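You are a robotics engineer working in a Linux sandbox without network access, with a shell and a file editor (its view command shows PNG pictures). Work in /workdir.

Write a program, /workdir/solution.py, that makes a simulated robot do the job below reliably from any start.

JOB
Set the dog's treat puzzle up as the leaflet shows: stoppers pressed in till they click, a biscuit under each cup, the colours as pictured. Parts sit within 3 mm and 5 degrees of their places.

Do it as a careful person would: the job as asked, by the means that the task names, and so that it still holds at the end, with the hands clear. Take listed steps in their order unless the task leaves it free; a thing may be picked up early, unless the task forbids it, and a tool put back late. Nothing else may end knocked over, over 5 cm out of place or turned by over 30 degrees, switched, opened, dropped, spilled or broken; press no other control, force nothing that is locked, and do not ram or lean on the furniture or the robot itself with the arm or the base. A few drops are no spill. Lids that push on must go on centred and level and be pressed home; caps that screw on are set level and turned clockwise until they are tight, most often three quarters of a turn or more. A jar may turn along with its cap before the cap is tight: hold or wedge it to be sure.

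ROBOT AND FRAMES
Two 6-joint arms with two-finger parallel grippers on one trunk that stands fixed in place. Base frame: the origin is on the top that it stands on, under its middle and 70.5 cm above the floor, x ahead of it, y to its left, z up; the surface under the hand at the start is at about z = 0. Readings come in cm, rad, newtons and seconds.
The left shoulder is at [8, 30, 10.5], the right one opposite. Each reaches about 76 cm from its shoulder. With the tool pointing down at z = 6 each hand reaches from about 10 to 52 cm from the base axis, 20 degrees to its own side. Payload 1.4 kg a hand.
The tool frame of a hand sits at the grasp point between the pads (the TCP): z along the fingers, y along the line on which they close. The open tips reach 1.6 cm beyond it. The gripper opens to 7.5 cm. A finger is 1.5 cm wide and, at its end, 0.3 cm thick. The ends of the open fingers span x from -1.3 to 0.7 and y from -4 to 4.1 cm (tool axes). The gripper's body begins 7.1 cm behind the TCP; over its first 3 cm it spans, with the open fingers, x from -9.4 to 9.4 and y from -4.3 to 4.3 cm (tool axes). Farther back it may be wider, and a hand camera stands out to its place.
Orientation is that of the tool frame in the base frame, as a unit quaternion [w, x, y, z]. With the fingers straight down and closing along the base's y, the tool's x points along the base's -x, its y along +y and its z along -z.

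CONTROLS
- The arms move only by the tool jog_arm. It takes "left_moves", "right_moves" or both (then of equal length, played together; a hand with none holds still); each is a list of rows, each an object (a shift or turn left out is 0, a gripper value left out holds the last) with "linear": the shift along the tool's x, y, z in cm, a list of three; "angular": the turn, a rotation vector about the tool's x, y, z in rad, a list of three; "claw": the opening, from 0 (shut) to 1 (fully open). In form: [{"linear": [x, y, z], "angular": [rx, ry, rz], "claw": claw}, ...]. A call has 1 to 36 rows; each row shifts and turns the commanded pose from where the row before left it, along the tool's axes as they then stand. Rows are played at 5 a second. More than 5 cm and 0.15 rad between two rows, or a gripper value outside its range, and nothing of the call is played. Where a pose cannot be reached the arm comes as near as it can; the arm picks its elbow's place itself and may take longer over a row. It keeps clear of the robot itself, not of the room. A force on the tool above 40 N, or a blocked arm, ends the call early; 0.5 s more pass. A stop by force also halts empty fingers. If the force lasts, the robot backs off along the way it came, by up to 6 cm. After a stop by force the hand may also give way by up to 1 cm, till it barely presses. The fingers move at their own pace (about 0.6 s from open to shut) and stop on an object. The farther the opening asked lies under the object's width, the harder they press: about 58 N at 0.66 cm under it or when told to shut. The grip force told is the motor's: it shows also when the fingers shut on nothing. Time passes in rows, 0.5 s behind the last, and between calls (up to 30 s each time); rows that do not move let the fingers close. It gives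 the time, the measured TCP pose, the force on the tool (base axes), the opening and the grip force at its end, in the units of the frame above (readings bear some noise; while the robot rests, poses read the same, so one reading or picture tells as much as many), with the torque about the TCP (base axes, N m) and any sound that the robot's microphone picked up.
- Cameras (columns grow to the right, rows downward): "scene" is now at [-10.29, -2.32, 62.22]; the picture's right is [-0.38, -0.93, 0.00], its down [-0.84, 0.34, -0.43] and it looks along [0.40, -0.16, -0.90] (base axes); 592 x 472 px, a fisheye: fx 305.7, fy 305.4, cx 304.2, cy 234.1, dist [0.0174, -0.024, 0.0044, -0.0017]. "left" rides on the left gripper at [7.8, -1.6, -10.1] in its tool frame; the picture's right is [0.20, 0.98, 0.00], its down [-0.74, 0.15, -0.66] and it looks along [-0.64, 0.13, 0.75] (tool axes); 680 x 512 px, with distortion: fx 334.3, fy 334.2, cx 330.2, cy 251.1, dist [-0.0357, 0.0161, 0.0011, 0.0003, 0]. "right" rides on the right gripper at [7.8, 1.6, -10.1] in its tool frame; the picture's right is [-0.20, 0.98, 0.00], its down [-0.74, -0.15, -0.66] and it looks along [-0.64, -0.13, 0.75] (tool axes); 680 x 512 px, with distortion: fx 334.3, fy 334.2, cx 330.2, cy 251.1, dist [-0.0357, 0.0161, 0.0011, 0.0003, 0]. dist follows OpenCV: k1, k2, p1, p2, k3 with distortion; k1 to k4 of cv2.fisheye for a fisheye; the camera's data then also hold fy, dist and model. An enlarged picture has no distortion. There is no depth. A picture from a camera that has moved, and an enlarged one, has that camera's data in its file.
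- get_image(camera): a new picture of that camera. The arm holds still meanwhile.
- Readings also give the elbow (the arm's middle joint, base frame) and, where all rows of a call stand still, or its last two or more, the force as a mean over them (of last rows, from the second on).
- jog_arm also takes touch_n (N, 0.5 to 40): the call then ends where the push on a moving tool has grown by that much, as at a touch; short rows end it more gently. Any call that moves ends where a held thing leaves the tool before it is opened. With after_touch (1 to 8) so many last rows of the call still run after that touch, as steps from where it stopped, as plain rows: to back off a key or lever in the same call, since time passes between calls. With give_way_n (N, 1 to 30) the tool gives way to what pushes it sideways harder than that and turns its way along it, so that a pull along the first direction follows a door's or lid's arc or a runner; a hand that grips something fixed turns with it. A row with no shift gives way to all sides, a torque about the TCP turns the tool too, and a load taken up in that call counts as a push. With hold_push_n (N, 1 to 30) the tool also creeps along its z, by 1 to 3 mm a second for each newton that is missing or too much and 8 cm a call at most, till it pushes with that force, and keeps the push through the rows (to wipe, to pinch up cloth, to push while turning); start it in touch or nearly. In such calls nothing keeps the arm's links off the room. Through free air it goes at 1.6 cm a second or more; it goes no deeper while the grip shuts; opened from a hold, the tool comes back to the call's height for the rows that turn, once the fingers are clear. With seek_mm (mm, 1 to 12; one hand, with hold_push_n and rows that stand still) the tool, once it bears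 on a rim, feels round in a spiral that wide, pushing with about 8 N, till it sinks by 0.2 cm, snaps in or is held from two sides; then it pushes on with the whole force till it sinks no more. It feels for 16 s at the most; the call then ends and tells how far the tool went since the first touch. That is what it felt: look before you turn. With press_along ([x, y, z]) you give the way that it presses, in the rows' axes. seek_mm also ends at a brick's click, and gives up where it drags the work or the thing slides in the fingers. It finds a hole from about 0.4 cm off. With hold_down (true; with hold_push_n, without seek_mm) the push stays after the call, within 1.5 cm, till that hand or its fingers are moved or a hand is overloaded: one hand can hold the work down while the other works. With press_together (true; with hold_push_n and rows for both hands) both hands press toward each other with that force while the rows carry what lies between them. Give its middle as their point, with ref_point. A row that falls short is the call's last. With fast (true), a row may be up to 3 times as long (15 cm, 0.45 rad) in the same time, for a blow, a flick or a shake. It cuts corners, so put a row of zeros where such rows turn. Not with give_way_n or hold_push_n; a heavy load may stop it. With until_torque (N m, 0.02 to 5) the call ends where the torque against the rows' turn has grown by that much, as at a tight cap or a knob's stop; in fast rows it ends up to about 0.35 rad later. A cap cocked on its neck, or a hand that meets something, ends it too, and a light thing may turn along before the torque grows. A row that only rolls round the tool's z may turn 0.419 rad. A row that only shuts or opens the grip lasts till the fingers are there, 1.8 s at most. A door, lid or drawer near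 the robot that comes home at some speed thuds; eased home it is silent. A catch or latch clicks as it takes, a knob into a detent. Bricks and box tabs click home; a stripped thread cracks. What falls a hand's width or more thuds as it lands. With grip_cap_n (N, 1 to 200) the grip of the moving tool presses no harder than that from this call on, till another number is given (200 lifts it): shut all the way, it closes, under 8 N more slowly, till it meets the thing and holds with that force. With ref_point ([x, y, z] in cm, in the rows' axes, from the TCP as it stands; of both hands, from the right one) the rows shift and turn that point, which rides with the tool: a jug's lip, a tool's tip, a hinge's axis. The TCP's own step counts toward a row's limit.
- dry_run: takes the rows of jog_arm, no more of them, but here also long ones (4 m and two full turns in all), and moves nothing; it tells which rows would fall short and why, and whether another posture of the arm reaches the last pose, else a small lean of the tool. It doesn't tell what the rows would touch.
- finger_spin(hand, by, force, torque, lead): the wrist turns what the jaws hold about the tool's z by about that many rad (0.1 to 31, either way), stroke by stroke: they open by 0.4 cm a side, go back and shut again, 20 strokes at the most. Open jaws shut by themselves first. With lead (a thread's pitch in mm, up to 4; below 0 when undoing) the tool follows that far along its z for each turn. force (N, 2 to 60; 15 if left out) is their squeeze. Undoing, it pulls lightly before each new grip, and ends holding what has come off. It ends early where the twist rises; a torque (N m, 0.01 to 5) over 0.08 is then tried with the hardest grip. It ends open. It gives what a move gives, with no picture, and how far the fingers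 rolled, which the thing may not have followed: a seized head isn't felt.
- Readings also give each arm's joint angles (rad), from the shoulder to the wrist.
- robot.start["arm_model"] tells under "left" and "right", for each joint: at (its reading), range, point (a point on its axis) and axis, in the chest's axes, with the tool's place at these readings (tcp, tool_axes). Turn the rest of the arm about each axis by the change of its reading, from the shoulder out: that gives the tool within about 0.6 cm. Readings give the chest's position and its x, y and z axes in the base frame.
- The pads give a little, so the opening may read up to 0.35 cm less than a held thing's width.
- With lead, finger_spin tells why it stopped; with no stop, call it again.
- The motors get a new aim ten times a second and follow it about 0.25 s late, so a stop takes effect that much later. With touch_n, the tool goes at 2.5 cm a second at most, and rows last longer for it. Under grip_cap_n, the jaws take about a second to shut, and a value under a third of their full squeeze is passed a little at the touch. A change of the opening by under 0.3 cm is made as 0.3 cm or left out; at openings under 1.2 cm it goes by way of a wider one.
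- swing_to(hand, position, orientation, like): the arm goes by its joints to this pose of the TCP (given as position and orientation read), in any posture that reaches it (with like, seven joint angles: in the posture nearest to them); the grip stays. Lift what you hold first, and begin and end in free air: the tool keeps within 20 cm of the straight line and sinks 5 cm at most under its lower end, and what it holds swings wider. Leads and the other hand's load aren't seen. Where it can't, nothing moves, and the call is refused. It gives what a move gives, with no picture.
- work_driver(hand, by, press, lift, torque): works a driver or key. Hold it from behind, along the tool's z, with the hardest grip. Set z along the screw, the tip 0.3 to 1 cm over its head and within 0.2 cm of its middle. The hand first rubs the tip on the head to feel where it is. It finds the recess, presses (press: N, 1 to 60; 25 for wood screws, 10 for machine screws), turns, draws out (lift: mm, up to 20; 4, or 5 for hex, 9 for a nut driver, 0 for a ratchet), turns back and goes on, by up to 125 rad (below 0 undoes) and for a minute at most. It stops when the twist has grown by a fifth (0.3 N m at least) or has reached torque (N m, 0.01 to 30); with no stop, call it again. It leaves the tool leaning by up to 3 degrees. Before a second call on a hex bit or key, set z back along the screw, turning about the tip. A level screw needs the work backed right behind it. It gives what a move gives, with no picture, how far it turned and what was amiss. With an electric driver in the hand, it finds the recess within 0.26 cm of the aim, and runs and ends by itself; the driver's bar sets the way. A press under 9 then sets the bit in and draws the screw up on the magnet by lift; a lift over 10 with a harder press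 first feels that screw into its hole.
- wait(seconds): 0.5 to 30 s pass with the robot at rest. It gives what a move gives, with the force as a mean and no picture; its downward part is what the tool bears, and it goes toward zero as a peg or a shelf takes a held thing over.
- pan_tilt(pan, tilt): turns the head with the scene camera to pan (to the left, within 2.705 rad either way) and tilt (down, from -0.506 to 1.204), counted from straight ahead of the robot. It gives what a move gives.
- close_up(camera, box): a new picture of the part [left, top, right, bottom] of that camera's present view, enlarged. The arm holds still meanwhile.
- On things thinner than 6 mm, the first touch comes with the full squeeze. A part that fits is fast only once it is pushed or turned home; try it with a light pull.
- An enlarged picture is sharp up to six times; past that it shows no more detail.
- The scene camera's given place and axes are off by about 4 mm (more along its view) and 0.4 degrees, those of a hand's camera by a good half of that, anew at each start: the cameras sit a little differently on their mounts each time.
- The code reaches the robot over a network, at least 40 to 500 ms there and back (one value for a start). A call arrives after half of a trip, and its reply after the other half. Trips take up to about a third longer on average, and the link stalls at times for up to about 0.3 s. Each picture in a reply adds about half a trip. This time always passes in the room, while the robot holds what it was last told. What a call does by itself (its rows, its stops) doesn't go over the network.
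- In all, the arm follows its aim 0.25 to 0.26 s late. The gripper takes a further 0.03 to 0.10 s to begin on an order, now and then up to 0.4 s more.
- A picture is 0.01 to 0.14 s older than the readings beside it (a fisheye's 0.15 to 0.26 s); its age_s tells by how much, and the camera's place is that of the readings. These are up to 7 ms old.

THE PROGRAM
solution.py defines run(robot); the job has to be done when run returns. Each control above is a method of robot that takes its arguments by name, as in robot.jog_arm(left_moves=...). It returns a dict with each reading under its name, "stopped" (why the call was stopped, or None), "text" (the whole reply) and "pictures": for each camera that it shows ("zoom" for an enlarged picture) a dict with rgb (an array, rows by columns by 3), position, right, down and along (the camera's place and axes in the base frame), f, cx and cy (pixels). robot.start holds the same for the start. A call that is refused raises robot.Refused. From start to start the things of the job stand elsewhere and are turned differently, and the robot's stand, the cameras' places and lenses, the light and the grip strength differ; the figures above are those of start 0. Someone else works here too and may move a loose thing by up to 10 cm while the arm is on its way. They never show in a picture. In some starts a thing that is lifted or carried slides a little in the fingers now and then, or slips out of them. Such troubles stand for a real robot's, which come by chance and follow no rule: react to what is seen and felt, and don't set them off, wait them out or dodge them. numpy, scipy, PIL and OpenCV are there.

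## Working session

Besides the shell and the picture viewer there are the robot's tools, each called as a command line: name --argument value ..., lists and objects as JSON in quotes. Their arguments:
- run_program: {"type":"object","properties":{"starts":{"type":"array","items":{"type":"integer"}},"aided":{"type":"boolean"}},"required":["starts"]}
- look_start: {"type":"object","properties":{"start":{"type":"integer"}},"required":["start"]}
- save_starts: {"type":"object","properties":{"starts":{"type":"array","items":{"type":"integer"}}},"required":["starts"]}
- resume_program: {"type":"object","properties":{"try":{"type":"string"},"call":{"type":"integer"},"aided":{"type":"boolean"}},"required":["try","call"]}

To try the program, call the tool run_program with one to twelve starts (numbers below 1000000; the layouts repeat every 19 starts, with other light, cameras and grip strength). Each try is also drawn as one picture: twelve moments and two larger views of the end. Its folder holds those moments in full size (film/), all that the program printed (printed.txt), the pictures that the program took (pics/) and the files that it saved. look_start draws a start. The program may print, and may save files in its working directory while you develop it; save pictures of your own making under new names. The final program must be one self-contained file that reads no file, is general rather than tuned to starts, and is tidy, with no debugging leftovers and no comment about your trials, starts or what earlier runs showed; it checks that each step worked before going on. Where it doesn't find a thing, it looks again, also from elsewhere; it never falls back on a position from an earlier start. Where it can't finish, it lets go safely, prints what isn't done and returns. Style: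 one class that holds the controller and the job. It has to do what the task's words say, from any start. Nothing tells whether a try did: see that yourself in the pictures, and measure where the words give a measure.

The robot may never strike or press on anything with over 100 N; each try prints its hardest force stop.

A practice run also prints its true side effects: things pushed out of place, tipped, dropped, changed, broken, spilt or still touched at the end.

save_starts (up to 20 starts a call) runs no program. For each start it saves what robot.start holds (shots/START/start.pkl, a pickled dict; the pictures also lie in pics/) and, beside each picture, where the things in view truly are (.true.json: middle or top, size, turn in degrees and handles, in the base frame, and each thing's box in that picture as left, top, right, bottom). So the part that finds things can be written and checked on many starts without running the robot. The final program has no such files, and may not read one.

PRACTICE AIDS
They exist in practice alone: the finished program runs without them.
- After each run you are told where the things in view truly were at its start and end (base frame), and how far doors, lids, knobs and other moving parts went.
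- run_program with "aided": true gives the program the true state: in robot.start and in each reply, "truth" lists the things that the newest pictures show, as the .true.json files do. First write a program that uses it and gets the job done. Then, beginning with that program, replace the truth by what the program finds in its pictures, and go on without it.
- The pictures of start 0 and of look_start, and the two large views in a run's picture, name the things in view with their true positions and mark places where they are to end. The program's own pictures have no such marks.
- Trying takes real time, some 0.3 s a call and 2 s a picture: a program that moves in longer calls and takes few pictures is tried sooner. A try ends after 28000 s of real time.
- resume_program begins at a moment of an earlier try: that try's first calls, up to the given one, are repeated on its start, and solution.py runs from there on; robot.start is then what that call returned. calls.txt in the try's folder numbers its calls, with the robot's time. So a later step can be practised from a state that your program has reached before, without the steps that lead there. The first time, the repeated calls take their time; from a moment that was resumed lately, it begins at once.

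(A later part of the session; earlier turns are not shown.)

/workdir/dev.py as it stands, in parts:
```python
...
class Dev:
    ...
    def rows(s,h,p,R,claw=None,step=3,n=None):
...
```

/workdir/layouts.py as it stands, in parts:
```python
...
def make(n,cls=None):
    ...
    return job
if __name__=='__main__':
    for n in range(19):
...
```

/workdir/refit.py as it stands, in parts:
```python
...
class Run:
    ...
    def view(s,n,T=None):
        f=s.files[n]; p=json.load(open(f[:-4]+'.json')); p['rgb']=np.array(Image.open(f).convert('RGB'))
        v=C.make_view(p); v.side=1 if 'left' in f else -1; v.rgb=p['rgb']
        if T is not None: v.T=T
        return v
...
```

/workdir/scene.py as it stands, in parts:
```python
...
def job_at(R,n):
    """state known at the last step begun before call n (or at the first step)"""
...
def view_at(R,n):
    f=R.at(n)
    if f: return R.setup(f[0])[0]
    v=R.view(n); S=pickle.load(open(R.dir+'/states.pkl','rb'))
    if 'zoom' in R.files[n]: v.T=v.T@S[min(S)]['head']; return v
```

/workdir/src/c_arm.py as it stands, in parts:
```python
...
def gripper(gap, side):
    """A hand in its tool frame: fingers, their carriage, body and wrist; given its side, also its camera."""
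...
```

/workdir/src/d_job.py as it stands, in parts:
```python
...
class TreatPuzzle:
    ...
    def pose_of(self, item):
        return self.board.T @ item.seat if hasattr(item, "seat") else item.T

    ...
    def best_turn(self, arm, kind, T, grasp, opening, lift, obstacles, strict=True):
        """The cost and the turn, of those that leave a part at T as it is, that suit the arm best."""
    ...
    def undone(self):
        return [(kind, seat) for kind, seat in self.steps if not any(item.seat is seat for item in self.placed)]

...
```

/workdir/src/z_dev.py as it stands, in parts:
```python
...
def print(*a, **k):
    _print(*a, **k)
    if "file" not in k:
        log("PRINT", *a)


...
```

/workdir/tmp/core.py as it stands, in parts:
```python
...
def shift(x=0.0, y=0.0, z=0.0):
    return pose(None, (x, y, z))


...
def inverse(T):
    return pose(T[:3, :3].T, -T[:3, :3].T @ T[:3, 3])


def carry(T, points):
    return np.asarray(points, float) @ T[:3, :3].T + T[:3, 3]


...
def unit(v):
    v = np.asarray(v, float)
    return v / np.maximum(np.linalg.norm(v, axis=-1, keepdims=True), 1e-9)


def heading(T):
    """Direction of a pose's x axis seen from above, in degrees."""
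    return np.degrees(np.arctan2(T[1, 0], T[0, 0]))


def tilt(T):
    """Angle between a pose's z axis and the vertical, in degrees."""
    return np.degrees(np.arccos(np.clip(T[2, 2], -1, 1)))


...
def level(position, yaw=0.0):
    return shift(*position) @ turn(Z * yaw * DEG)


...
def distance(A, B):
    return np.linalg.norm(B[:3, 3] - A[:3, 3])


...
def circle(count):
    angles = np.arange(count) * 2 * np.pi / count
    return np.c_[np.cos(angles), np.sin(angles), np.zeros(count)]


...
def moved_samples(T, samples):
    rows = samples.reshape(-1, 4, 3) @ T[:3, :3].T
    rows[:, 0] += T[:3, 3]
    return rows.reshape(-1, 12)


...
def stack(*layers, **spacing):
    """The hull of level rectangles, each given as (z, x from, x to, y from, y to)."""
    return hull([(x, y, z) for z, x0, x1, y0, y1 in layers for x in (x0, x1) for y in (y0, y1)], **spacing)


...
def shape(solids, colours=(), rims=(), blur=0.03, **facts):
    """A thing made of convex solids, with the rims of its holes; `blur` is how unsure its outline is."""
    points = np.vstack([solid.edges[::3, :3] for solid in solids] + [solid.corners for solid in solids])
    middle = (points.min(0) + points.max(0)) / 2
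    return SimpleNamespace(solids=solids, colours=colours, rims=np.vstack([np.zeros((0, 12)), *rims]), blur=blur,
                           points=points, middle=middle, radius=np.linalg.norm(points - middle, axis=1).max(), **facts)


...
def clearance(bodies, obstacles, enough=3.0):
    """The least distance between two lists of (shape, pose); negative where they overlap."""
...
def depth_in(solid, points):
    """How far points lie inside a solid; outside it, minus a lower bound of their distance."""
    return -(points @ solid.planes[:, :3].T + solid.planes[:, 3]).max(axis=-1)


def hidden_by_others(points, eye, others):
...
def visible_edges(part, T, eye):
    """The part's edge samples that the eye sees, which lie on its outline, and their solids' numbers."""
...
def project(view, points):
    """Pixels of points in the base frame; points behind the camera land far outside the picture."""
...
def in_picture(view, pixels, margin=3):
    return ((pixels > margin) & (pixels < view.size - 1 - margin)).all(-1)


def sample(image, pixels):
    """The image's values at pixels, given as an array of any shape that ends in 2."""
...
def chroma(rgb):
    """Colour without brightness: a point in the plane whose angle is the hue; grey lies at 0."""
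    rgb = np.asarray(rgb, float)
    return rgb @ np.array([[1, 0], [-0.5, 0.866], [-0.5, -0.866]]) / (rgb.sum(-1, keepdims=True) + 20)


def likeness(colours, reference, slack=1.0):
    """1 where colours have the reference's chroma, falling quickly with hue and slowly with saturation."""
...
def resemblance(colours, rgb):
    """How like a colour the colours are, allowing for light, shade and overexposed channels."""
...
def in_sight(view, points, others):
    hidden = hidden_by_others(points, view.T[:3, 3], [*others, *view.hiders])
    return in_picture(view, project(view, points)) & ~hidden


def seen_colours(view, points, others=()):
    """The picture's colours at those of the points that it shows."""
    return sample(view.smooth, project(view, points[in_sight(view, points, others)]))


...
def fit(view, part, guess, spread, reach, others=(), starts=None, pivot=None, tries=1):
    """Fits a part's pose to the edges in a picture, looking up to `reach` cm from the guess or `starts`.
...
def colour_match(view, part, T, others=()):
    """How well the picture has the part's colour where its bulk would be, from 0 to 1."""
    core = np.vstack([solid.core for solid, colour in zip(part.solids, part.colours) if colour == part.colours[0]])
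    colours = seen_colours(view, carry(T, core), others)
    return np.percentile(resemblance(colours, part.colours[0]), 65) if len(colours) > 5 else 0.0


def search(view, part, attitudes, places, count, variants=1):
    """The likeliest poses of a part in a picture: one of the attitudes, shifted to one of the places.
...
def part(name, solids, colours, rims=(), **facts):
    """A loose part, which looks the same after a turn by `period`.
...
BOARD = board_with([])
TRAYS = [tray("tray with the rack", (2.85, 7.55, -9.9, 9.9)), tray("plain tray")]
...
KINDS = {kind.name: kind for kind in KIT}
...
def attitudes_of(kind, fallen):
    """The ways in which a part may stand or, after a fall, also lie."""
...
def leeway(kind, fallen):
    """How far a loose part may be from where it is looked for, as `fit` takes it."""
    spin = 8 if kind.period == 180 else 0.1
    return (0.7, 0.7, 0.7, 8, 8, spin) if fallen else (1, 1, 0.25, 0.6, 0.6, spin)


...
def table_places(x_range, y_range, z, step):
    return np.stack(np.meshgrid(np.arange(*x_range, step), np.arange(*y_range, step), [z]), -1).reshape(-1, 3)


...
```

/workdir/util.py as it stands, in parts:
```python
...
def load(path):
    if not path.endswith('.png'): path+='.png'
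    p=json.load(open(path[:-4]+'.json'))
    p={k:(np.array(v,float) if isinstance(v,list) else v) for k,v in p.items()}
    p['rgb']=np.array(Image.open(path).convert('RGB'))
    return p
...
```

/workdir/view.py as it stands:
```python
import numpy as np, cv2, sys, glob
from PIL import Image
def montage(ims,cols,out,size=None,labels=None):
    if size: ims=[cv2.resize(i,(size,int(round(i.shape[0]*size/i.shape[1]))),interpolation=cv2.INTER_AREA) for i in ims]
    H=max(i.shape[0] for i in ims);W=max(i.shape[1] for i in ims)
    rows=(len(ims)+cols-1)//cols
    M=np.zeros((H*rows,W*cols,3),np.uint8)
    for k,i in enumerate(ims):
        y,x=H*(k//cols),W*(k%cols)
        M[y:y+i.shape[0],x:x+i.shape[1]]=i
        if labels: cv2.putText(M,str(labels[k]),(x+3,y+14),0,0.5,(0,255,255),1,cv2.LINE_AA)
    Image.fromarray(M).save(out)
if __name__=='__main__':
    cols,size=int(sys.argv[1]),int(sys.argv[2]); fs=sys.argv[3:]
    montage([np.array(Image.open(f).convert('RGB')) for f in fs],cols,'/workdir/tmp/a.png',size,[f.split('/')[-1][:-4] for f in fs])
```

```bash
cd /workdir && cat > tmp/ds1.py <<'E'
"""candidates of the fallen search on the scatter runs and on 044"""
import os; os.environ['OMP_NUM_THREADS']='1'; os.environ['OPENBLAS_NUM_THREADS']='1'
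import sys,time; sys.path.insert(0,'/workdir')
from scene import *
import cv2; cv2.setNumThreads(1)
NAMES={'upright':'puzzle upright','bottle':'treat bottle','stopper':'bottle stopper','biscuit':'dog biscuit'}
def cands(j,v,kind):
    others=j.things(); places=C.table_places((6,52),(-66,50),0.2,1.3*kind.grain)
    places[C.depth_in(C.BOARD.solids[0],C.carry(C.inverse(j.board.T),places+C.Z))>0,2]=C.BOARD_TOP
    G=C.search(v,kind,C.attitudes_of(kind,True),places,18,3)
    return [C.fit(v,kind,T,C.leeway(kind,True),0.75,others,tries=3) for T in G if C.clearance([(kind,T)],j.things(j.board),0)>-1]
for name in sys.argv[1:]:
    R=Run(name); rep=pickle.load(open(R.dir+'/replies.pkl','rb')); out=[]
    if name.startswith('045'):
        j=job_at(R,999); views=[n for n in R.pics if n>j.call]
        true=[]
        for n,_,_,r in rep:
            if n in views:
                for t in r.get('truth',[]):
                    if not any(t['name']==o[0] and np.linalg.norm(np.array(t['centre'])-o[1])<0.5 for o in true): true.append((t['name'],np.array(t['centre'])))
        D=j.board.T@C.inverse(make(int(name.split('start')[1])).board.T); true=[(k,C.carry(D,c)) for k,c in true]
        j.loose=[NS(kind=i.kind,T=i.T,fallen=False) for i in j.true if any(np.linalg.norm(C.carry(i.T,i.kind.middle)-c)<0.7 for k,c in true)]
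        # colours of the standing cups as the run found them
        known=job_at(R,999).loose
        for i in j.loose:
            for k in known:
                if 'cup' in k.kind.name and C.distance(k.T,i.T)<1.5: i.kind=k.kind
        jobs=[(n,j,true) for n in views]
    else:
        S=pickle.load(open(R.dir+'/states.pkl','rb')); z=[n for n in R.pics if n>430][:1]
        ns={'044_start12':[487,489,491,493,592,594,596,598,600],'044_start17':[712]}[name]
        jobs=[(n,job_at(R,n),[]) for n in ns if n in R.files]
    for n,j,true in jobs:
        v=view_at(R,n)
        if v is None: continue
        for kind in C.UPRIGHT,C.BOTTLE,C.STOPPER,C.BISCUIT,*C.CUPS:
            for r in cands(j,v,kind):
                if r.share<0.2: continue
                d=min([np.linalg.norm(C.carry(r.T,kind.middle)-c) for k,c in true if k==NAMES.get(kind.name,'hiding cup')]+[99])
                out.append(dict(run=name,n=n,kind=kind.name,T=r.T,share=r.share,sight=r.sight,score=r.score,d=d,view=(v.T,v.hiders and (float(v.hiders[0][0].solids[2].corners[:,1].min()*2),v.hiders[0][1])),
                    things=[(i.kind.name,j.pose_of(i)) for i in [j.board,j.leaflet]+j.loose+j.placed],trays=[(k.name,T) for k,T in j.trays]))
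    pickle.dump(out,open(f'/workdir/tmp/ds1_{name}.pkl','wb')); print(name,len(out),flush=True)
E
cat > tmp/ds2.py <<'E'
"""tracking fits at the stand-off views of whole runs: the part that is there, and parts that have gone"""
import os; os.environ['OMP_NUM_THREADS']='1'; os.environ['OPENBLAS_NUM_THREADS']='1'
import sys,time; sys.path.insert(0,'/workdir')
from scene import *
out=[]
for name in sys.argv[1:]:
    R=Run(name); S=pickle.load(open(R.dir+'/states.pkl','rb')); calls=sorted(S); first=job_at(R,0)
    for c in calls:
        j=job_at(R,c+1); ns=[n for n in R.pics if c<n<c+12 and 'zoom' not in R.files[n]][:2]
        for n in ns:
            v=view_at(R,n)
            if v is None: continue
            pack=lambda r,kind,things,d: out.append(dict(run=name,n=n,kind=kind.name,T=r.T,share=r.share,sight=r.sight,score=r.score,d=d,view=(v.T,v.hiders and (float(v.hiders[0][0].solids[2].corners[:,1].min()*2),v.hiders[0][1])),
                    things=[(i.kind.name,j.pose_of(i)) for i in things],trays=[(k.name,T) for k,T in j.trays],target=kind is j.steps[len(j.placed)][0] if len(j.placed)<13 else False))
            for it in j.loose:
                if C.distance(it.T,v.T)>32: continue
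                t=min(j.true,key=lambda t:C.distance(t.T,it.T))
                if C.distance(t.T,it.T)>1.3: continue
                T0=C.level(it.T[:3,3],C.heading(t.T))
                r=C.fit(v,it.kind,T0,C.leeway(it.kind,False),1.2,j.things(it),tries=5)
                if r.sight>0.4 and C.distance(r.T,T0)<1.2: pack(r,it.kind,[i for i in [j.board,j.leaflet]+j.loose+j.placed if i is not it],0)
            for it in first.loose:
                if C.distance(it.T,v.T)>32 or any(C.distance(it.T,o.T)<3 for o in j.loose): continue
                r=C.fit(v,it.kind,it.T,C.leeway(it.kind,False),1.2,j.things(),tries=5)
                if r.sight>0.4: pack(r,it.kind,[j.board,j.leaflet]+j.loose+j.placed,99)
    print(name,len(out),flush=True)
pickle.dump(out,open('/workdir/tmp/ds2.pkl','wb'))
E
(python3 tmp/ds1.py 045_start12 045_start17 044_start12 > tmp/o1 2>&1 &); (python3 tmp/ds2.py 040_start3 040_start4 040_start7 040_start9 042_start10 042_start11 043_start6 043_start12 043_start14 043_start15 043_start16 043_start17 > tmp/o2 2>&1; python3 tmp/ds1.py 045_start1 045_start2 044_start17 > tmp/o3 2>&1) & sleep 570; cat tmp/o1 tmp/o2 tmp/o3
```

```text
045_start12 693
Traceback (most recent call last):
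  File "/workdir/tmp/ds2.py", line 7, in <module>
    R=Run(name); S=pickle.load(open(R.dir+'/states.pkl','rb')); calls=sorted(S); first=job_at(R,0)
                                                                                       ~~~~~~^^^^^
  File "/workdir/scene.py", line 5, in job_at
    S=pickle.load(open(R.dir+'/states.pkl','rb')); c=max([k for k in S if k<n] or [min(S)]); s=S[c]
                                                                                   ~~~^^^
ValueError: min() iterable argument is empty
```

```bash
cd /workdir && for r in 040_start{3,4,6,7,8,9} 042_start{6,7,8,9,10,11} 043_start{6,8,12,13,14,15,16,17}; do echo -n "$r:$(grep -c STEP runs/$r/log.txt) "; done; echo; cat > tmp/feat.py <<'E'
import os; os.environ['OMP_NUM_THREADS']='1'; os.environ['OPENBLAS_NUM_THREADS']='1'
import sys,time; sys.path.insert(0,'/workdir')
from scene import *
import cv2
from functools import lru_cache
@lru_cache(40)
def run(n): return Run(n)
@lru_cache(4)
def raw(r,n): return run(r).view(n)
def setup(e):
    v=raw(e['run'],e['n']); v.T,h=e['view']; v.hiders=[(C.gripper(abs(h[0]),None),h[1])] if h else []
    return v,KINDS[e['kind']],[(KINDS[k],T) for k,T in e['things']]+[(KINDS[k].rim,T) for k,T in e['trays']]
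def features(v,part,T,others):
    eye=v.T[:3,3]
    samples,outline,owner=C.visible_edges(part,T,eye)
    placed=C.moved_samples(T,samples); keep=C.in_sight(v,placed[:,:3],others)
    scale=v.f[0]/np.linalg.norm(C.carry(T,part.middle)-eye)
    def lines(mask,rows,half,width):
        a,b=(C.project(v,rows[:,:3]+s*half*rows[:,3:6]) for s in (-1,1)); ok=C.in_picture(v,a,-30)&C.in_picture(v,b,-30)
        cv2.polylines(mask,list(np.round(np.stack([a,b],1)[ok]).astype(np.int32)),False,1,width)
    known=np.zeros(v.smooth.shape[:2],np.uint8)
    for o,P in others:
        if np.linalg.norm(np.cross(C.unit(C.carry(T,part.middle)-eye),C.carry(P,o.middle)-eye))<o.radius+part.radius:
            lines(known,C.moved_samples(P,C.visible_edges(o,P,eye)[0]),0.3,max(3,int(0.5*scale)))
    sel=keep&outline; rows=placed[sel]
    if sel.sum()<5: return None
    px=C.project(v,rows[:,:3]); along=C.unit(C.project(v,rows[:,:3]+0.01*rows[:,3:6])-px); across=along[:,::-1]*[1,-1]
    free=C.sample(known,px)==0
    tol=1+0.03*scale
    offs=np.linspace(-tol,tol,5)
    def grad(p,d,e): return sum(C.sample(v.smooth,p+d+k*e)-C.sample(v.smooth,p-d+k*e) for k in (-2,0,2))/3
    P=px[:,None]+offs[:,None]*across[:,None]
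    gn=np.linalg.norm(grad(P,across[:,None],along[:,None]),axis=-1); b=gn.argmax(1); gn=gn.max(1); Pb=P[np.arange(len(P)),b]
    gt=np.linalg.norm(sum(C.sample(v.smooth,Pb+2*along+k*across)-C.sample(v.smooth,Pb-2*along+k*across) for k in (-1,0,1))/6,axis=-1)
    outward=C.project(v,rows[:,:3]+0.01*(rows[:,6:9]+rows[:,9:]))-px; ac=across*np.where((outward*across).sum(1)<0,-1,1)[:,None]
    gin=np.linalg.norm(grad(Pb-3.5*ac,across,along),axis=-1); gout=np.linalg.norm(grad(Pb+3.5*ac,across,along),axis=-1)
    inner,outer=C.sample(v.smooth,Pb-2.5*ac),C.sample(v.smooth,Pb+2.5*ac)
    cols=np.array(part.colours,float)[owner[sel]]
    own=np.zeros((len(rows),2))
    for k,s in enumerate(part.solids):
        c=C.seen_colours(v,C.carry(T,s.core),others); own[owner[sel]==k]=np.median(C.chroma(c),axis=0) if len(c)>3 else C.chroma(part.colours[k])
    # interior
    core=np.vstack([s.core for s in part.solids]); sil=np.zeros_like(known)
    for s in part.solids: cv2.fillConvexPoly(sil,cv2.convexHull(np.clip(np.round(C.project(v,C.carry(T,s.corners))),-2000,2000).astype(np.int32)),1)
    mine=np.zeros_like(known); lines(mine,placed,0.15,max(5,int(0.35*scale)))
    ys,xs=np.nonzero(sil&~mine&1); clutter=0;n_in=0;hom=1
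    if len(xs)>20:
        i=np.random.default_rng(0).choice(len(xs),min(300,len(xs)),replace=False); p=np.c_[xs[i],ys[i]].astype(float)
        ray=C.unit(np.c_[(p-v.centre)/v.f,np.ones(len(p))])@v.T[:3,:3].T; pts=eye+ray*(v.f[0]/scale)
        ok=~C.hidden_by_others(pts,eye,[*others,*v.hiders]); p=p[ok]; n_in=len(p)
        if n_in>10:
            g=np.hypot(*[np.linalg.norm(C.sample(v.smooth,p+d)-C.sample(v.smooth,p-d),axis=-1) for d in (np.array([1,0]),np.array([0,1]))])
            clutter=np.mean(g/(g+25))
    return dict(gn=gn,gt=gt,gin=gin,gout=gout,free=free,lin=C.likeness(inner,own,1.5),lout=C.likeness(outer,own),res=C.resemblance(inner,cols),ang=np.arctan2(ac[:,1],ac[:,0]),owner=owner[sel],
                clutter=clutter,col=C.colour_match(v,part,T,others),scale=scale,px=px)
if __name__=='__main__':
    for f in sys.argv[1:]:
        E=pickle.load(open(f,'rb'))
        for e in E:
            if e['sight']>0.35: v,k,o=setup(e); e['f']=features(v,k,e['T'],o)
        pickle.dump([e for e in E if e.get('f')],open(f.replace('.pkl','.feat'),'wb')); print(f,len(E),flush=True)
E
sleep 420; cat tmp/o1 tmp/o3
```

```text
040_start3:0 040_start4:0 040_start6:0 040_start7:0 040_start8:0 040_start9:0 042_start6:5 042_start7:13 042_start8:2 042_start9:13 042_start10:13 042_start11:13 043_start6:13 043_start8:5 043_start12:1 043_start13:7 043_start14:13 043_start15:13 043_start16:13 043_start17:10 
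045_start12 693
045_start1 790
```

```bash
cd /workdir && sleep 500; cat tmp/o1 tmp/o3; ps aux | grep -c "tmp/ds1"
```

```text
045_start12 693
045_start17 610
044_start12 401
045_start1 790
045_start2 645
044_start17 43
1
```

```bash
cd /workdir && cat > tmp/t10.py <<'E'
import sys; sys.path.insert(0,'/workdir')
from scene import *
R=Run('044_start12'); j=job_at(R,480); S=pickle.load(open(R.dir+'/states.pkl','rb'))[j.call]; j.trays=[(C.TRAYS[i],T) for i,T in S['trays']]
print(j.call,[(i.kind.name,i.T[:3,3]) for i in j.loose],j.board.T[:3,3],C.tilt(j.board.T))
kind,seat=j.undone()[0]; it=min([i for i in j.loose if i.kind is kind],key=lambda i:C.distance(i.T,j.board.T@seat))
arm=j.arms[0]
for g in kind.grasps:
    print(round(180-C.tilt(g.T)),j.best_turn(arm,kind,j.board.T@seat,g,0.8,kind.hover,j.things(it,j.board))[0],j.best_turn(arm,kind,it.T,g,2,1,j.things(it))[0],[round(C.clearance([(C.gripper(4.9,1),it.T@g.T)],[o]),1) for o in j.things(it)])
E
python3 tmp/t10.py
```

```text
479 [('biscuit', array([24.8 , 35.3 ,  0.02])), ('biscuit', array([24.67, 29.09, -0.1 ])), ('red cup', array([35.58, 25.61,  0.66])), ('yellow cup', array([35.15, 17.28,  0.98])), ('blue cup', array([35.78, 33.85,  0.76]))] [31.07 -7.76 -0.01] 0.07862454353684287
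6 0.8490462686195417 inf [3.0, 3.0, np.float64(1.9), np.float64(0.5), 3.0, np.float64(0.4), 3.0, 3.0, 3.0, 3.0, 3.0, 3.0, 3.0, 3.0, np.float64(-0.2)]
1 0.21248224261028242 inf [3.0, 3.0, np.float64(1.9), np.float64(1.7), 3.0, np.float64(1.6), 3.0, 3.0, 3.0, 3.0, 3.0, 3.0, 3.0, 3.0, np.float64(-0.1)]
8 0.2407334336811013 inf [3.0, 3.0, np.float64(1.9), np.float64(2.9), 3.0, np.float64(2.9), 3.0, 3.0, 3.0, 3.0, 3.0, 3.0, 3.0, 3.0, np.float64(0.1)]
15 0.2864817654631743 inf [3.0, 3.0, np.float64(1.9), 3.0, 3.0, 3.0, 3.0, 3.0, 3.0, 3.0, 3.0, 3.0, 3.0, 3.0, np.float64(0.2)]
22 0.3530484503317315 inf [3.0, 3.0, np.float64(1.9), 3.0, 3.0, 3.0, 3.0, 3.0, 3.0, 3.0, 3.0, 3.0, 3.0, 3.0, np.float64(0.3)]
29 0.2418087092748483 inf [3.0, 3.0, np.float64(1.9), 3.0, 3.0, 3.0, 3.0, 3.0, 3.0, 3.0, 3.0, 3.0, 3.0, 3.0, np.float64(0.4)]
36 0.13072518449281548 inf [3.0, 3.0, np.float64(1.9), 3.0, 3.0, 3.0, 3.0, 3.0, 3.0, 3.0, 3.0, 3.0, 3.0, 3.0, np.float64(0.2)]
43 0.16595403304166523 inf [3.0, 3.0, np.float64(1.9), 3.0, 3.0, 3.0, 3.0, 3.0, 3.0, 3.0, 3.0, 3.0, 3.0, 3.0, np.float64(0.1)]
```

```bash
cd /workdir && (python3 tmp/ds2.py 042_start7 042_start9 042_start10 042_start11 043_start6 043_start13 043_start14 043_start15 043_start16 043_start17 044_start12 044_start17 > tmp/o2 2>&1; python3 tmp/feat.py tmp/ds2.pkl >> tmp/o2 2>&1) & cd /workdir; python3 tmp/feat.py tmp/ds1_*.pkl; wait; tail -3 tmp/o2
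```

```text
tmp/ds1_044_start12.pkl 401
tmp/ds1_044_start17.pkl 43
tmp/ds1_045_start1.pkl 790
tmp/ds1_045_start12.pkl 693
tmp/ds1_045_start17.pkl 610
tmp/ds1_045_start2.pkl 645
044_start12 876
044_start17 977
tmp/ds2.pkl 977
```

```bash
cd /workdir && cat > tmp/ev.py <<'E'
import sys,glob; sys.path.insert(0,'/workdir'); sys.path.insert(0,'/workdir/tmp')
from feat import *
E=[e for f in sorted(glob.glob('/workdir/tmp/ds*.feat')) for e in pickle.load(open(f,'rb'))]
for e in E:
    e['mid']=C.carry(e['T'],KINDS[e['kind']].middle); e['src']='track' if 'target' in e else 'search'
    if e['run']=='044_start12' and e['kind']=='biscuit' and e['n']>590 and np.linalg.norm(e['mid']-(14.4,-0.8,0.9))<1.3: e['d']=0
    if e['src']=='search' and 'cup' in e['kind'] and e['kind']!='blue cup' and e['d']<4: e['d']=3
best={}
for e in E:
    if e['src']=='search' and e['d']<1.4:
        k=e['run'],e['n'],e['kind'],tuple(np.round(e['mid']/50+e['d']*0)),min(((np.linalg.norm(e['mid']-o['mid']),0) for o in [e]))[1]
        g=best.setdefault((e['run'],e['n'],e['kind']),[])
        for grp in g:
            if np.linalg.norm(grp[0]['mid']-e['mid'])<2.5: grp.append(e); break
        else: g.append([e])
for e in E: e['y']=1 if e['src']=='track' and e['d']==0 else 0 if e['d']>(5 if e['kind'] in('upright','bottle') else 2.5) else None
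for g in best.values():
    for grp in g: max(grp,key=lambda e:e['score'])['y']=1
def kn(e): return e['kind'].split()[-1]
def report(name,fn,cond=lambda e:e['sight']>0.4):
    out=[]
    for k in 'upright','bottle','stopper','biscuit','cup':
        P=np.array([fn(e) for e in E if kn(e)==k and e['y']==1 and cond(e)]); N=np.array([fn(e) for e in E if kn(e)==k and e['y']==0 and cond(e)]+[0,0,0])
        n=np.sort(N)[::-1]
        out.append('%s P%d %.2f/%.2f/%.2f N%d %.2f/%.2f miss%d'%(k[:4],len(P),*np.percentile(P,[2,10,50]),len(N),n[0],n[2],(P<n[2]).sum()))
    print(name.ljust(10),' | '.join(out))
def wm(x,w): return (x*w).sum()/max(w.sum(),12)
if __name__=='__main__':
    report('share',lambda e:e['share'])
    report('share*col',lambda e:e['share']*(e['f']['col']>0.5))
    def ori(f,c=3,k=3): return f['gn']**2/(f['gn']**2+k*f['gt']**2+c*c)
    def peak(f): return f['gn']/(f['gn']+np.minimum(f['gin'],f['gout'])*2+2)
    report('ori',lambda e:ori(e['f']).mean())
    report('ori free',lambda e:wm(ori(e['f']),e['f']['free']))
    report('ori6 free',lambda e:wm(ori(e['f'],6),e['f']['free']))
    report('ori lin',lambda e:wm(ori(e['f'],5)*e['f']['lin'],e['f']['free']))
    report('ori res',lambda e:wm(ori(e['f'],5)*e['f']['res']**.3,e['f']['free']))
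    report('ori l r',lambda e:wm(ori(e['f'],5)*e['f']['lin']*e['f']['res']**.2,e['f']['free']))
    report('+clut',lambda e:wm(ori(e['f'],5)*e['f']['lin']*e['f']['res']**.2,e['f']['free'])-e['f']['clutter'])
E
python3 tmp/ev.py
```

```text
share      upri P174 0.36/0.42/0.50 N486 0.87/0.81 miss172 | bott P101 0.31/0.36/0.58 N296 0.52/0.44 miss17 | stop P124 0.39/0.50/0.65 N411 0.72/0.52 miss19 | bisc P189 0.18/0.51/0.64 N491 0.70/0.69 miss151 | cup P256 0.27/0.48/0.57 N767 0.86/0.82 miss256
share*col  upri P174 0.00/0.41/0.50 N486 0.81/0.70 miss171 | bott P101 0.00/0.30/0.58 N296 0.51/0.41 miss23 | stop P124 0.39/0.50/0.65 N411 0.52/0.50 miss12 | bisc P189 0.00/0.46/0.64 N491 0.59/0.54 miss33 | cup P256 0.00/0.47/0.57 N767 0.76/0.70 miss255
ori        upri P174 0.61/0.79/0.86 N486 0.97/0.94 miss171 | bott P101 0.64/0.76/0.95 N296 0.78/0.76 miss10 | stop P124 0.76/0.87/0.98 N411 0.96/0.81 miss7 | bisc P189 0.42/0.85/0.92 N491 0.91/0.88 miss36 | cup P256 0.65/0.82/0.91 N767 0.97/0.97 miss256
ori free   upri P174 0.35/0.80/0.87 N486 0.97/0.90 miss130 | bott P101 0.65/0.79/0.95 N296 0.87/0.78 miss10 | stop P124 0.78/0.88/0.99 N411 0.85/0.84 miss7 | bisc P189 0.11/0.83/0.92 N491 0.79/0.70 miss11 | cup P256 0.67/0.84/0.92 N767 0.99/0.98 miss256
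ori6 free  upri P174 0.33/0.77/0.85 N486 0.97/0.88 miss127 | bott P101 0.62/0.78/0.94 N296 0.86/0.76 miss10 | stop P124 0.76/0.87/0.98 N411 0.84/0.83 miss6 | bisc P189 0.04/0.81/0.89 N491 0.79/0.68 miss11 | cup P256 0.62/0.82/0.91 N767 0.98/0.98 miss256
ori lin    upri P174 0.29/0.70/0.79 N486 0.97/0.82 miss120 | bott P101 0.53/0.59/0.85 N296 0.82/0.72 miss24 | stop P124 0.71/0.85/0.95 N411 0.84/0.81 miss6 | bisc P189 0.05/0.79/0.89 N491 0.67/0.66 miss11 | cup P256 0.54/0.74/0.84 N767 0.97/0.96 miss256
ori res    upri P174 0.26/0.66/0.76 N486 0.95/0.83 miss147 | bott P101 0.46/0.59/0.84 N296 0.78/0.65 miss16 | stop P124 0.68/0.82/0.94 N411 0.82/0.75 miss5 | bisc P189 0.02/0.60/0.82 N491 0.64/0.64 miss28 | cup P256 0.49/0.63/0.77 N767 0.95/0.93 miss251
ori l r    upri P174 0.24/0.63/0.73 N486 0.95/0.81 miss143 | bott P101 0.43/0.48/0.78 N296 0.77/0.64 miss26 | stop P124 0.67/0.82/0.92 N411 0.83/0.75 miss6 | bisc P189 0.03/0.64/0.83 N491 0.65/0.62 miss14 | cup P256 0.49/0.63/0.76 N767 0.94/0.93 miss256
+clut      upri P174 -0.11/0.48/0.59 N486 0.80/0.77 miss174 | bott P101 0.04/0.15/0.52 N296 0.38/0.37 miss29 | stop P124 0.18/0.57/0.78 N411 0.74/0.57 miss13 | bisc P189 -0.02/0.46/0.68 N491 0.49/0.43 miss14 | cup P256 0.16/0.38/0.53 N767 0.94/0.92 miss256
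```

```bash
cd /workdir && cat > tmp/gal.py <<'E'
from ev import *
from view import montage
def crop(e,size=200):
    v,k,o=setup(e); px=e['f']['px']; c=(px.min(0)+px.max(0))/2; h=max(40,0.75*np.ptp(px,axis=0).max()); s=size/(2*h)
    M=np.array([[s,0,size/2-s*c[0]],[0,s,size/2-s*c[1]]]); im=cv2.warpAffine(v.rgb,M,(size,size),flags=cv2.INTER_AREA)
    for p,fr in list(zip(px@M[:,:2].T+M[:,2],e['f']['free']))[::2]: cv2.circle(im,tuple(np.round(p).astype(int).tolist()),1 if size>250 else 0,(0,255,0) if fr else (255,0,255),-1)
    return im
def gallery(L,fn,cols=8,size=200):
    montage([crop(e,size) for e in L],cols,'/workdir/tmp/a.png',size,['%s:%d %.2f s%.1f'%(e['run'][1:3]+e['run'][9:],e['n'],fn(e),e['sight']) for e in L])
def pick(k,y,fn,n,cond=lambda e:e['sight']>0.4):
    L=[]
    for e in sorted([e for e in E if kn(e)==k and e['y']==y and cond(e)],key=lambda e:fn(e)*(1 if y else -1)):
        if not any(o['run']==e['run'] and o['n']==e['n'] and np.linalg.norm(o['mid']-e['mid'])<4 for o in L): L.append(e)
        if len(L)==n: break
    return L
def ori(f,c=5,k=3): return f['gn']**2/(f['gn']**2+k*f['gt']**2+c*c)
if __name__=='__main__':
    fn=lambda e:wm(ori(e['f']),e['f']['free'])
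    gallery([e for k in ('upright','bottle','stopper','biscuit','cup') for e in pick(k,0,fn,5)+pick(k,1,fn,4)],fn,9,190)
E
cd tmp && python3 gal.py
```

```text
(no output)
```

View /workdir/tmp/a.png

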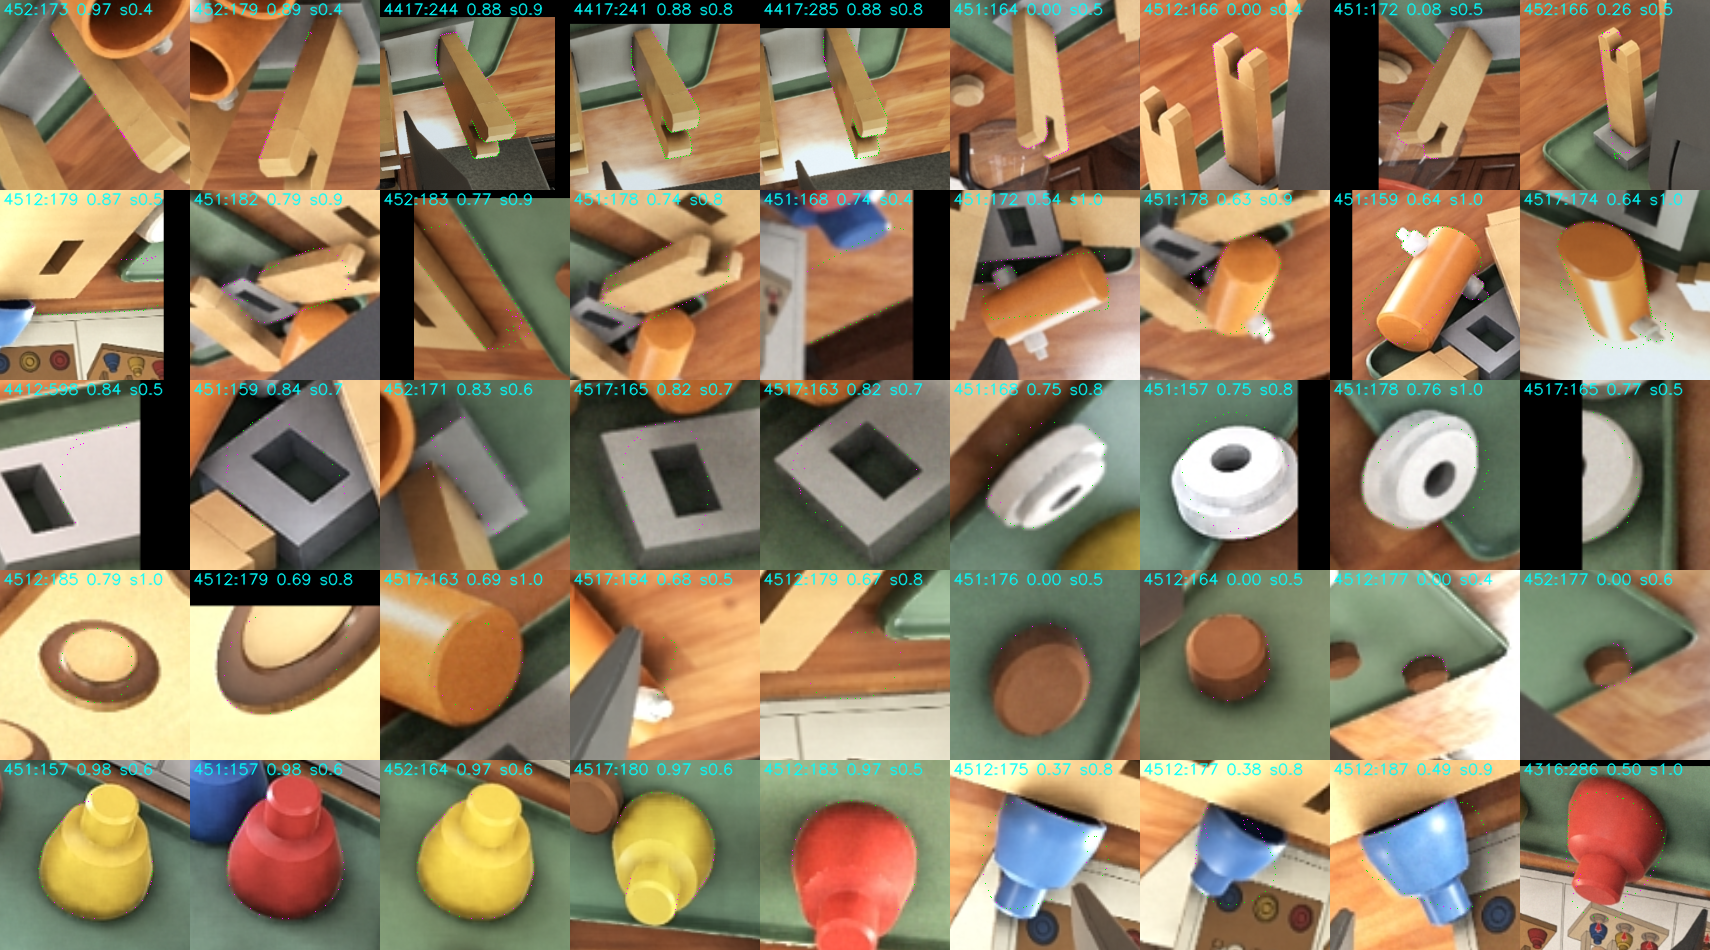

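```bash
cd /workdir && cat > tmp/clean.py <<'E'
import sys,glob; sys.path.insert(0,'/workdir'); sys.path.insert(0,'/workdir/tmp')
from feat import *
for f in glob.glob('/workdir/tmp/ds*.feat'):
    E=pickle.load(open(f,'rb')); out=[]
    for e in E:
        k=KINDS[e['kind']]; o=[(KINDS[n],T) for n,T in e['things']]+[(KINDS[n].rim,T) for n,T in e['trays']]
        if 'target' in e:
            if e['run']=='044_start17' and e['d']: continue
        elif C.clearance([(k,e['T'])],o,0)<=-0.95 or any(q is k and C.distance(T@C.shift(*k.middle),e['T']@C.shift(*k.middle))<max(2.4,k.radius/2) for q,T in o): continue
        out.append(e)
    print(len(E),len(out)); pickle.dump(out,open(f,'wb'))
E
python3 tmp/clean.py | tr '\n' ' '; echo; python3 tmp/ev.py; cd tmp; sed -i 's/1 if size>250 else 0/1/; s/\[::2\]/[::3]/' gal.py; python3 gal.py
```

```text
579 473 25 19 316 226 977 945 567 477 623 480 741 597 
share      upri P163 0.39/0.43/0.50 N430 0.87/0.81 miss163 | bott P100 0.31/0.36/0.58 N239 0.52/0.40 miss14 | stop P124 0.39/0.50/0.65 N396 0.72/0.52 miss19 | bisc P181 0.17/0.51/0.64 N463 0.70/0.68 miss133 | cup P254 0.27/0.49/0.57 N457 0.77/0.74 miss254
share*col  upri P163 0.34/0.42/0.50 N430 0.81/0.70 miss161 | bott P100 0.00/0.31/0.58 N239 0.41/0.40 miss21 | stop P124 0.39/0.50/0.65 N396 0.52/0.50 miss12 | bisc P181 0.11/0.50/0.64 N463 0.43/0.42 miss8 | cup P254 0.00/0.48/0.57 N457 0.51/0.43 miss21
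ori        upri P163 0.76/0.80/0.87 N430 0.97/0.94 miss161 | bott P100 0.64/0.76/0.95 N239 0.76/0.74 miss9 | stop P124 0.76/0.87/0.98 N396 0.96/0.81 miss7 | bisc P181 0.41/0.85/0.92 N463 0.91/0.84 miss17 | cup P254 0.67/0.83/0.91 N457 0.96/0.94 miss241
ori free   upri P163 0.77/0.82/0.87 N430 0.97/0.90 miss120 | bott P100 0.65/0.79/0.95 N239 0.78/0.75 miss9 | stop P124 0.78/0.88/0.99 N396 0.85/0.84 miss7 | bisc P181 0.38/0.84/0.92 N463 0.79/0.70 miss7 | cup P254 0.69/0.84/0.92 N457 0.97/0.92 miss133
ori6 free  upri P163 0.74/0.79/0.85 N430 0.97/0.86 miss96 | bott P100 0.62/0.77/0.94 N239 0.76/0.74 miss9 | stop P124 0.76/0.87/0.98 N396 0.84/0.83 miss6 | bisc P181 0.31/0.81/0.90 N463 0.79/0.68 miss7 | cup P254 0.67/0.82/0.91 N457 0.97/0.91 miss143
ori lin    upri P163 0.64/0.72/0.79 N430 0.97/0.82 miss111 | bott P100 0.53/0.59/0.85 N239 0.72/0.69 miss22 | stop P124 0.71/0.85/0.95 N396 0.84/0.81 miss6 | bisc P181 0.26/0.80/0.89 N463 0.67/0.66 miss7 | cup P254 0.63/0.75/0.85 N457 0.87/0.84 miss120
ori res    upri P163 0.64/0.68/0.76 N430 0.95/0.83 miss137 | bott P100 0.46/0.59/0.84 N239 0.67/0.63 miss13 | stop P124 0.68/0.82/0.94 N396 0.82/0.75 miss5 | bisc P181 0.23/0.63/0.83 N463 0.64/0.64 miss23 | cup P254 0.54/0.63/0.78 N457 0.85/0.80 miss156
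ori l r    upri P163 0.59/0.65/0.73 N430 0.95/0.81 miss133 | bott P100 0.43/0.48/0.79 N239 0.66/0.62 miss24 | stop P124 0.67/0.82/0.92 N396 0.83/0.75 miss6 | bisc P181 0.18/0.65/0.84 N463 0.65/0.62 miss10 | cup P254 0.53/0.64/0.76 N457 0.85/0.77 miss137
+clut      upri P163 0.45/0.51/0.59 N430 0.80/0.77 miss163 | bott P100 0.04/0.14/0.52 N239 0.37/0.36 miss28 | stop P124 0.18/0.57/0.78 N396 0.74/0.57 miss13 | bisc P181 -0.02/0.49/0.69 N463 0.49/0.43 miss10 | cup P254 0.16/0.38/0.53 N457 0.77/0.74 miss252
```

View /workdir/tmp/a.png

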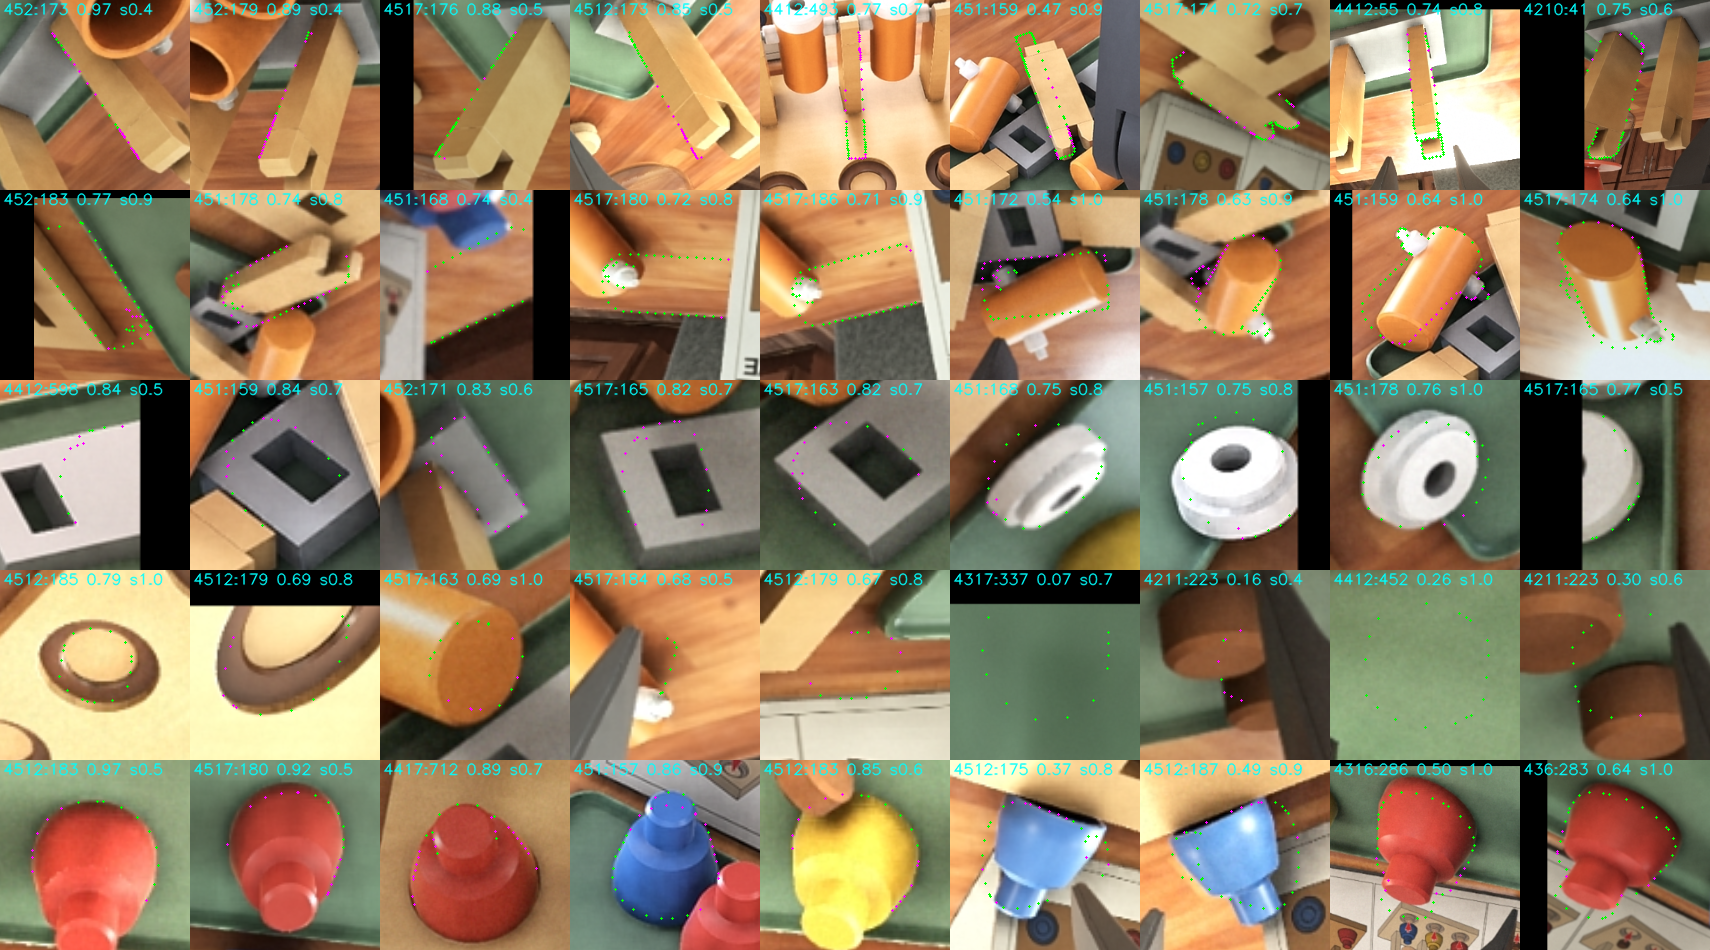

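```bash
cd /workdir && cat > tmp/ev2.py <<'E'
from gal import *
def cl(e,h=0.3,lin=0.0,c=5,res=0):
    f=e['f']; n=len(f['gn']); total=n/e['sight']; o=ori(f,c)*(1-lin+lin*f['lin'])*f['res']**res*f['free']
    return o.sum()/max(12,f['free'].sum()+h*(total-f['free'].sum()))
if __name__=='__main__':
  for src in 'track','search':
    print(src)
    cond=lambda e:e['sight']>0.4 and e['src']==src
    report('h0',lambda e:cl(e,0),cond)
    report('h.3',lambda e:cl(e,.3),cond)
    report('h.3 lin.5',lambda e:cl(e,.3,.5),cond)
    report('h.3 col.15',lambda e:cl(e,.3)*(e['f']['col']>.15),cond)
    report('h.3 col.4',lambda e:cl(e,.3)*(e['f']['col']>.4),cond)
    report('col',lambda e:e['f']['col'],cond)
  fn=lambda e:cl(e,.3)*(e['f']['col']>.15); cond=lambda e:e['sight']>0.4 and e['src']=='search'
  gallery([e for k in ('upright','bottle','stopper','biscuit','cup') for e in pick(k,0,fn,4,cond)+pick(k,1,lambda e:-1 if 0 else fn(e)+(fn(e)<0.68)*9,5,cond)],fn,9,190)
E
cd tmp; python3 ev2.py
```

```text
track
h0         upri P142 0.76/0.80/0.86 N106 0.54/0.52 miss0 | bott P71 0.90/0.93/0.96 N11 0.41/0.37 miss0 | stop P74 0.91/0.94/0.99 N90 0.41/0.37 miss0 | bisc P144 0.30/0.82/0.91 N40 0.26/0.23 miss2 | cup P239 0.72/0.84/0.92 N43 0.29/0.27 miss0
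h.3        upri P142 0.60/0.65/0.75 N106 0.50/0.45 miss0 | bott P71 0.75/0.78/0.89 N11 0.36/0.30 miss0 | stop P74 0.80/0.88/0.95 N90 0.34/0.34 miss0 | bisc P144 0.26/0.64/0.84 N40 0.26/0.23 miss2 | cup P239 0.50/0.57/0.75 N43 0.25/0.23 miss0
h.3 lin.5  upri P142 0.57/0.62/0.71 N106 0.45/0.43 miss0 | bott P71 0.71/0.75/0.83 N11 0.29/0.20 miss0 | stop P74 0.79/0.86/0.94 N90 0.34/0.29 miss0 | bisc P144 0.25/0.62/0.83 N40 0.26/0.23 miss3 | cup P239 0.48/0.55/0.73 N43 0.23/0.21 miss0
h.3 col.15 upri P142 0.60/0.65/0.75 N106 0.50/0.45 miss0 | bott P71 0.75/0.78/0.89 N11 0.00/0.00 miss0 | stop P74 0.80/0.88/0.95 N90 0.34/0.29 miss0 | bisc P144 0.08/0.62/0.84 N40 0.00/0.00 miss0 | cup P239 0.50/0.57/0.75 N43 0.17/0.14 miss1
h.3 col.4  upri P142 0.59/0.65/0.75 N106 0.41/0.39 miss1 | bott P71 0.00/0.76/0.88 N11 0.00/0.00 miss0 | stop P74 0.80/0.88/0.95 N90 0.00/0.00 miss0 | bisc P144 0.08/0.62/0.84 N40 0.00/0.00 miss0 | cup P239 0.50/0.57/0.75 N43 0.00/0.00 miss0
col        upri P142 0.54/0.64/0.86 N106 0.75/0.71 miss24 | bott P71 0.19/0.50/0.86 N11 0.08/0.08 miss0 | stop P74 0.94/0.95/0.97 N90 0.35/0.25 miss0 | bisc P144 0.59/0.86/0.94 N40 0.07/0.07 miss3 | cup P239 0.70/0.81/0.93 N43 0.33/0.26 miss1
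search
h0         upri P21 0.57/0.77/0.87 N327 0.97/0.88 miss13 | bott P29 0.59/0.64/0.80 N231 0.77/0.74 miss9 | stop P50 0.75/0.82/0.97 N309 0.84/0.83 miss6 | bisc P37 0.80/0.84/0.90 N426 0.79/0.69 miss0 | cup P15 0.40/0.56/0.81 N417 0.97/0.92 miss13
h.3        upri P21 0.46/0.56/0.69 N327 0.63/0.63 miss5 | bott P29 0.44/0.55/0.70 N231 0.70/0.68 miss13 | stop P50 0.53/0.59/0.84 N309 0.78/0.71 miss16 | bisc P37 0.68/0.71/0.88 N426 0.79/0.63 miss0 | cup P15 0.34/0.47/0.63 N417 0.72/0.67 miss9
h.3 lin.5  upri P21 0.46/0.55/0.67 N327 0.62/0.62 miss6 | bott P29 0.41/0.52/0.64 N231 0.69/0.66 miss18 | stop P50 0.53/0.58/0.82 N309 0.75/0.67 miss14 | bisc P37 0.68/0.71/0.87 N426 0.72/0.61 miss0 | cup P15 0.29/0.43/0.60 N417 0.64/0.62 miss9
h.3 col.15 upri P21 0.46/0.56/0.69 N327 0.63/0.63 miss5 | bott P29 0.44/0.55/0.70 N231 0.70/0.68 miss13 | stop P50 0.53/0.59/0.84 N309 0.78/0.71 miss16 | bisc P37 0.68/0.71/0.88 N426 0.79/0.63 miss0 | cup P15 0.34/0.47/0.63 N417 0.72/0.67 miss9
h.3 col.4  upri P21 0.46/0.56/0.69 N327 0.63/0.63 miss5 | bott P29 0.24/0.48/0.70 N231 0.70/0.68 miss14 | stop P50 0.53/0.59/0.84 N309 0.78/0.71 miss16 | bisc P37 0.68/0.71/0.88 N426 0.63/0.61 miss0 | cup P15 0.00/0.00/0.56 N417 0.72/0.64 miss11
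col        upri P21 0.61/0.68/0.89 N327 0.99/0.99 miss21 | bott P29 0.43/0.59/0.87 N231 0.93/0.92 miss16 | stop P50 0.91/0.94/0.95 N309 1.00/0.99 miss49 | bisc P37 0.73/0.86/0.94 N426 0.99/0.99 miss37 | cup P15 0.27/0.30/0.82 N417 0.95/0.92 miss13
```

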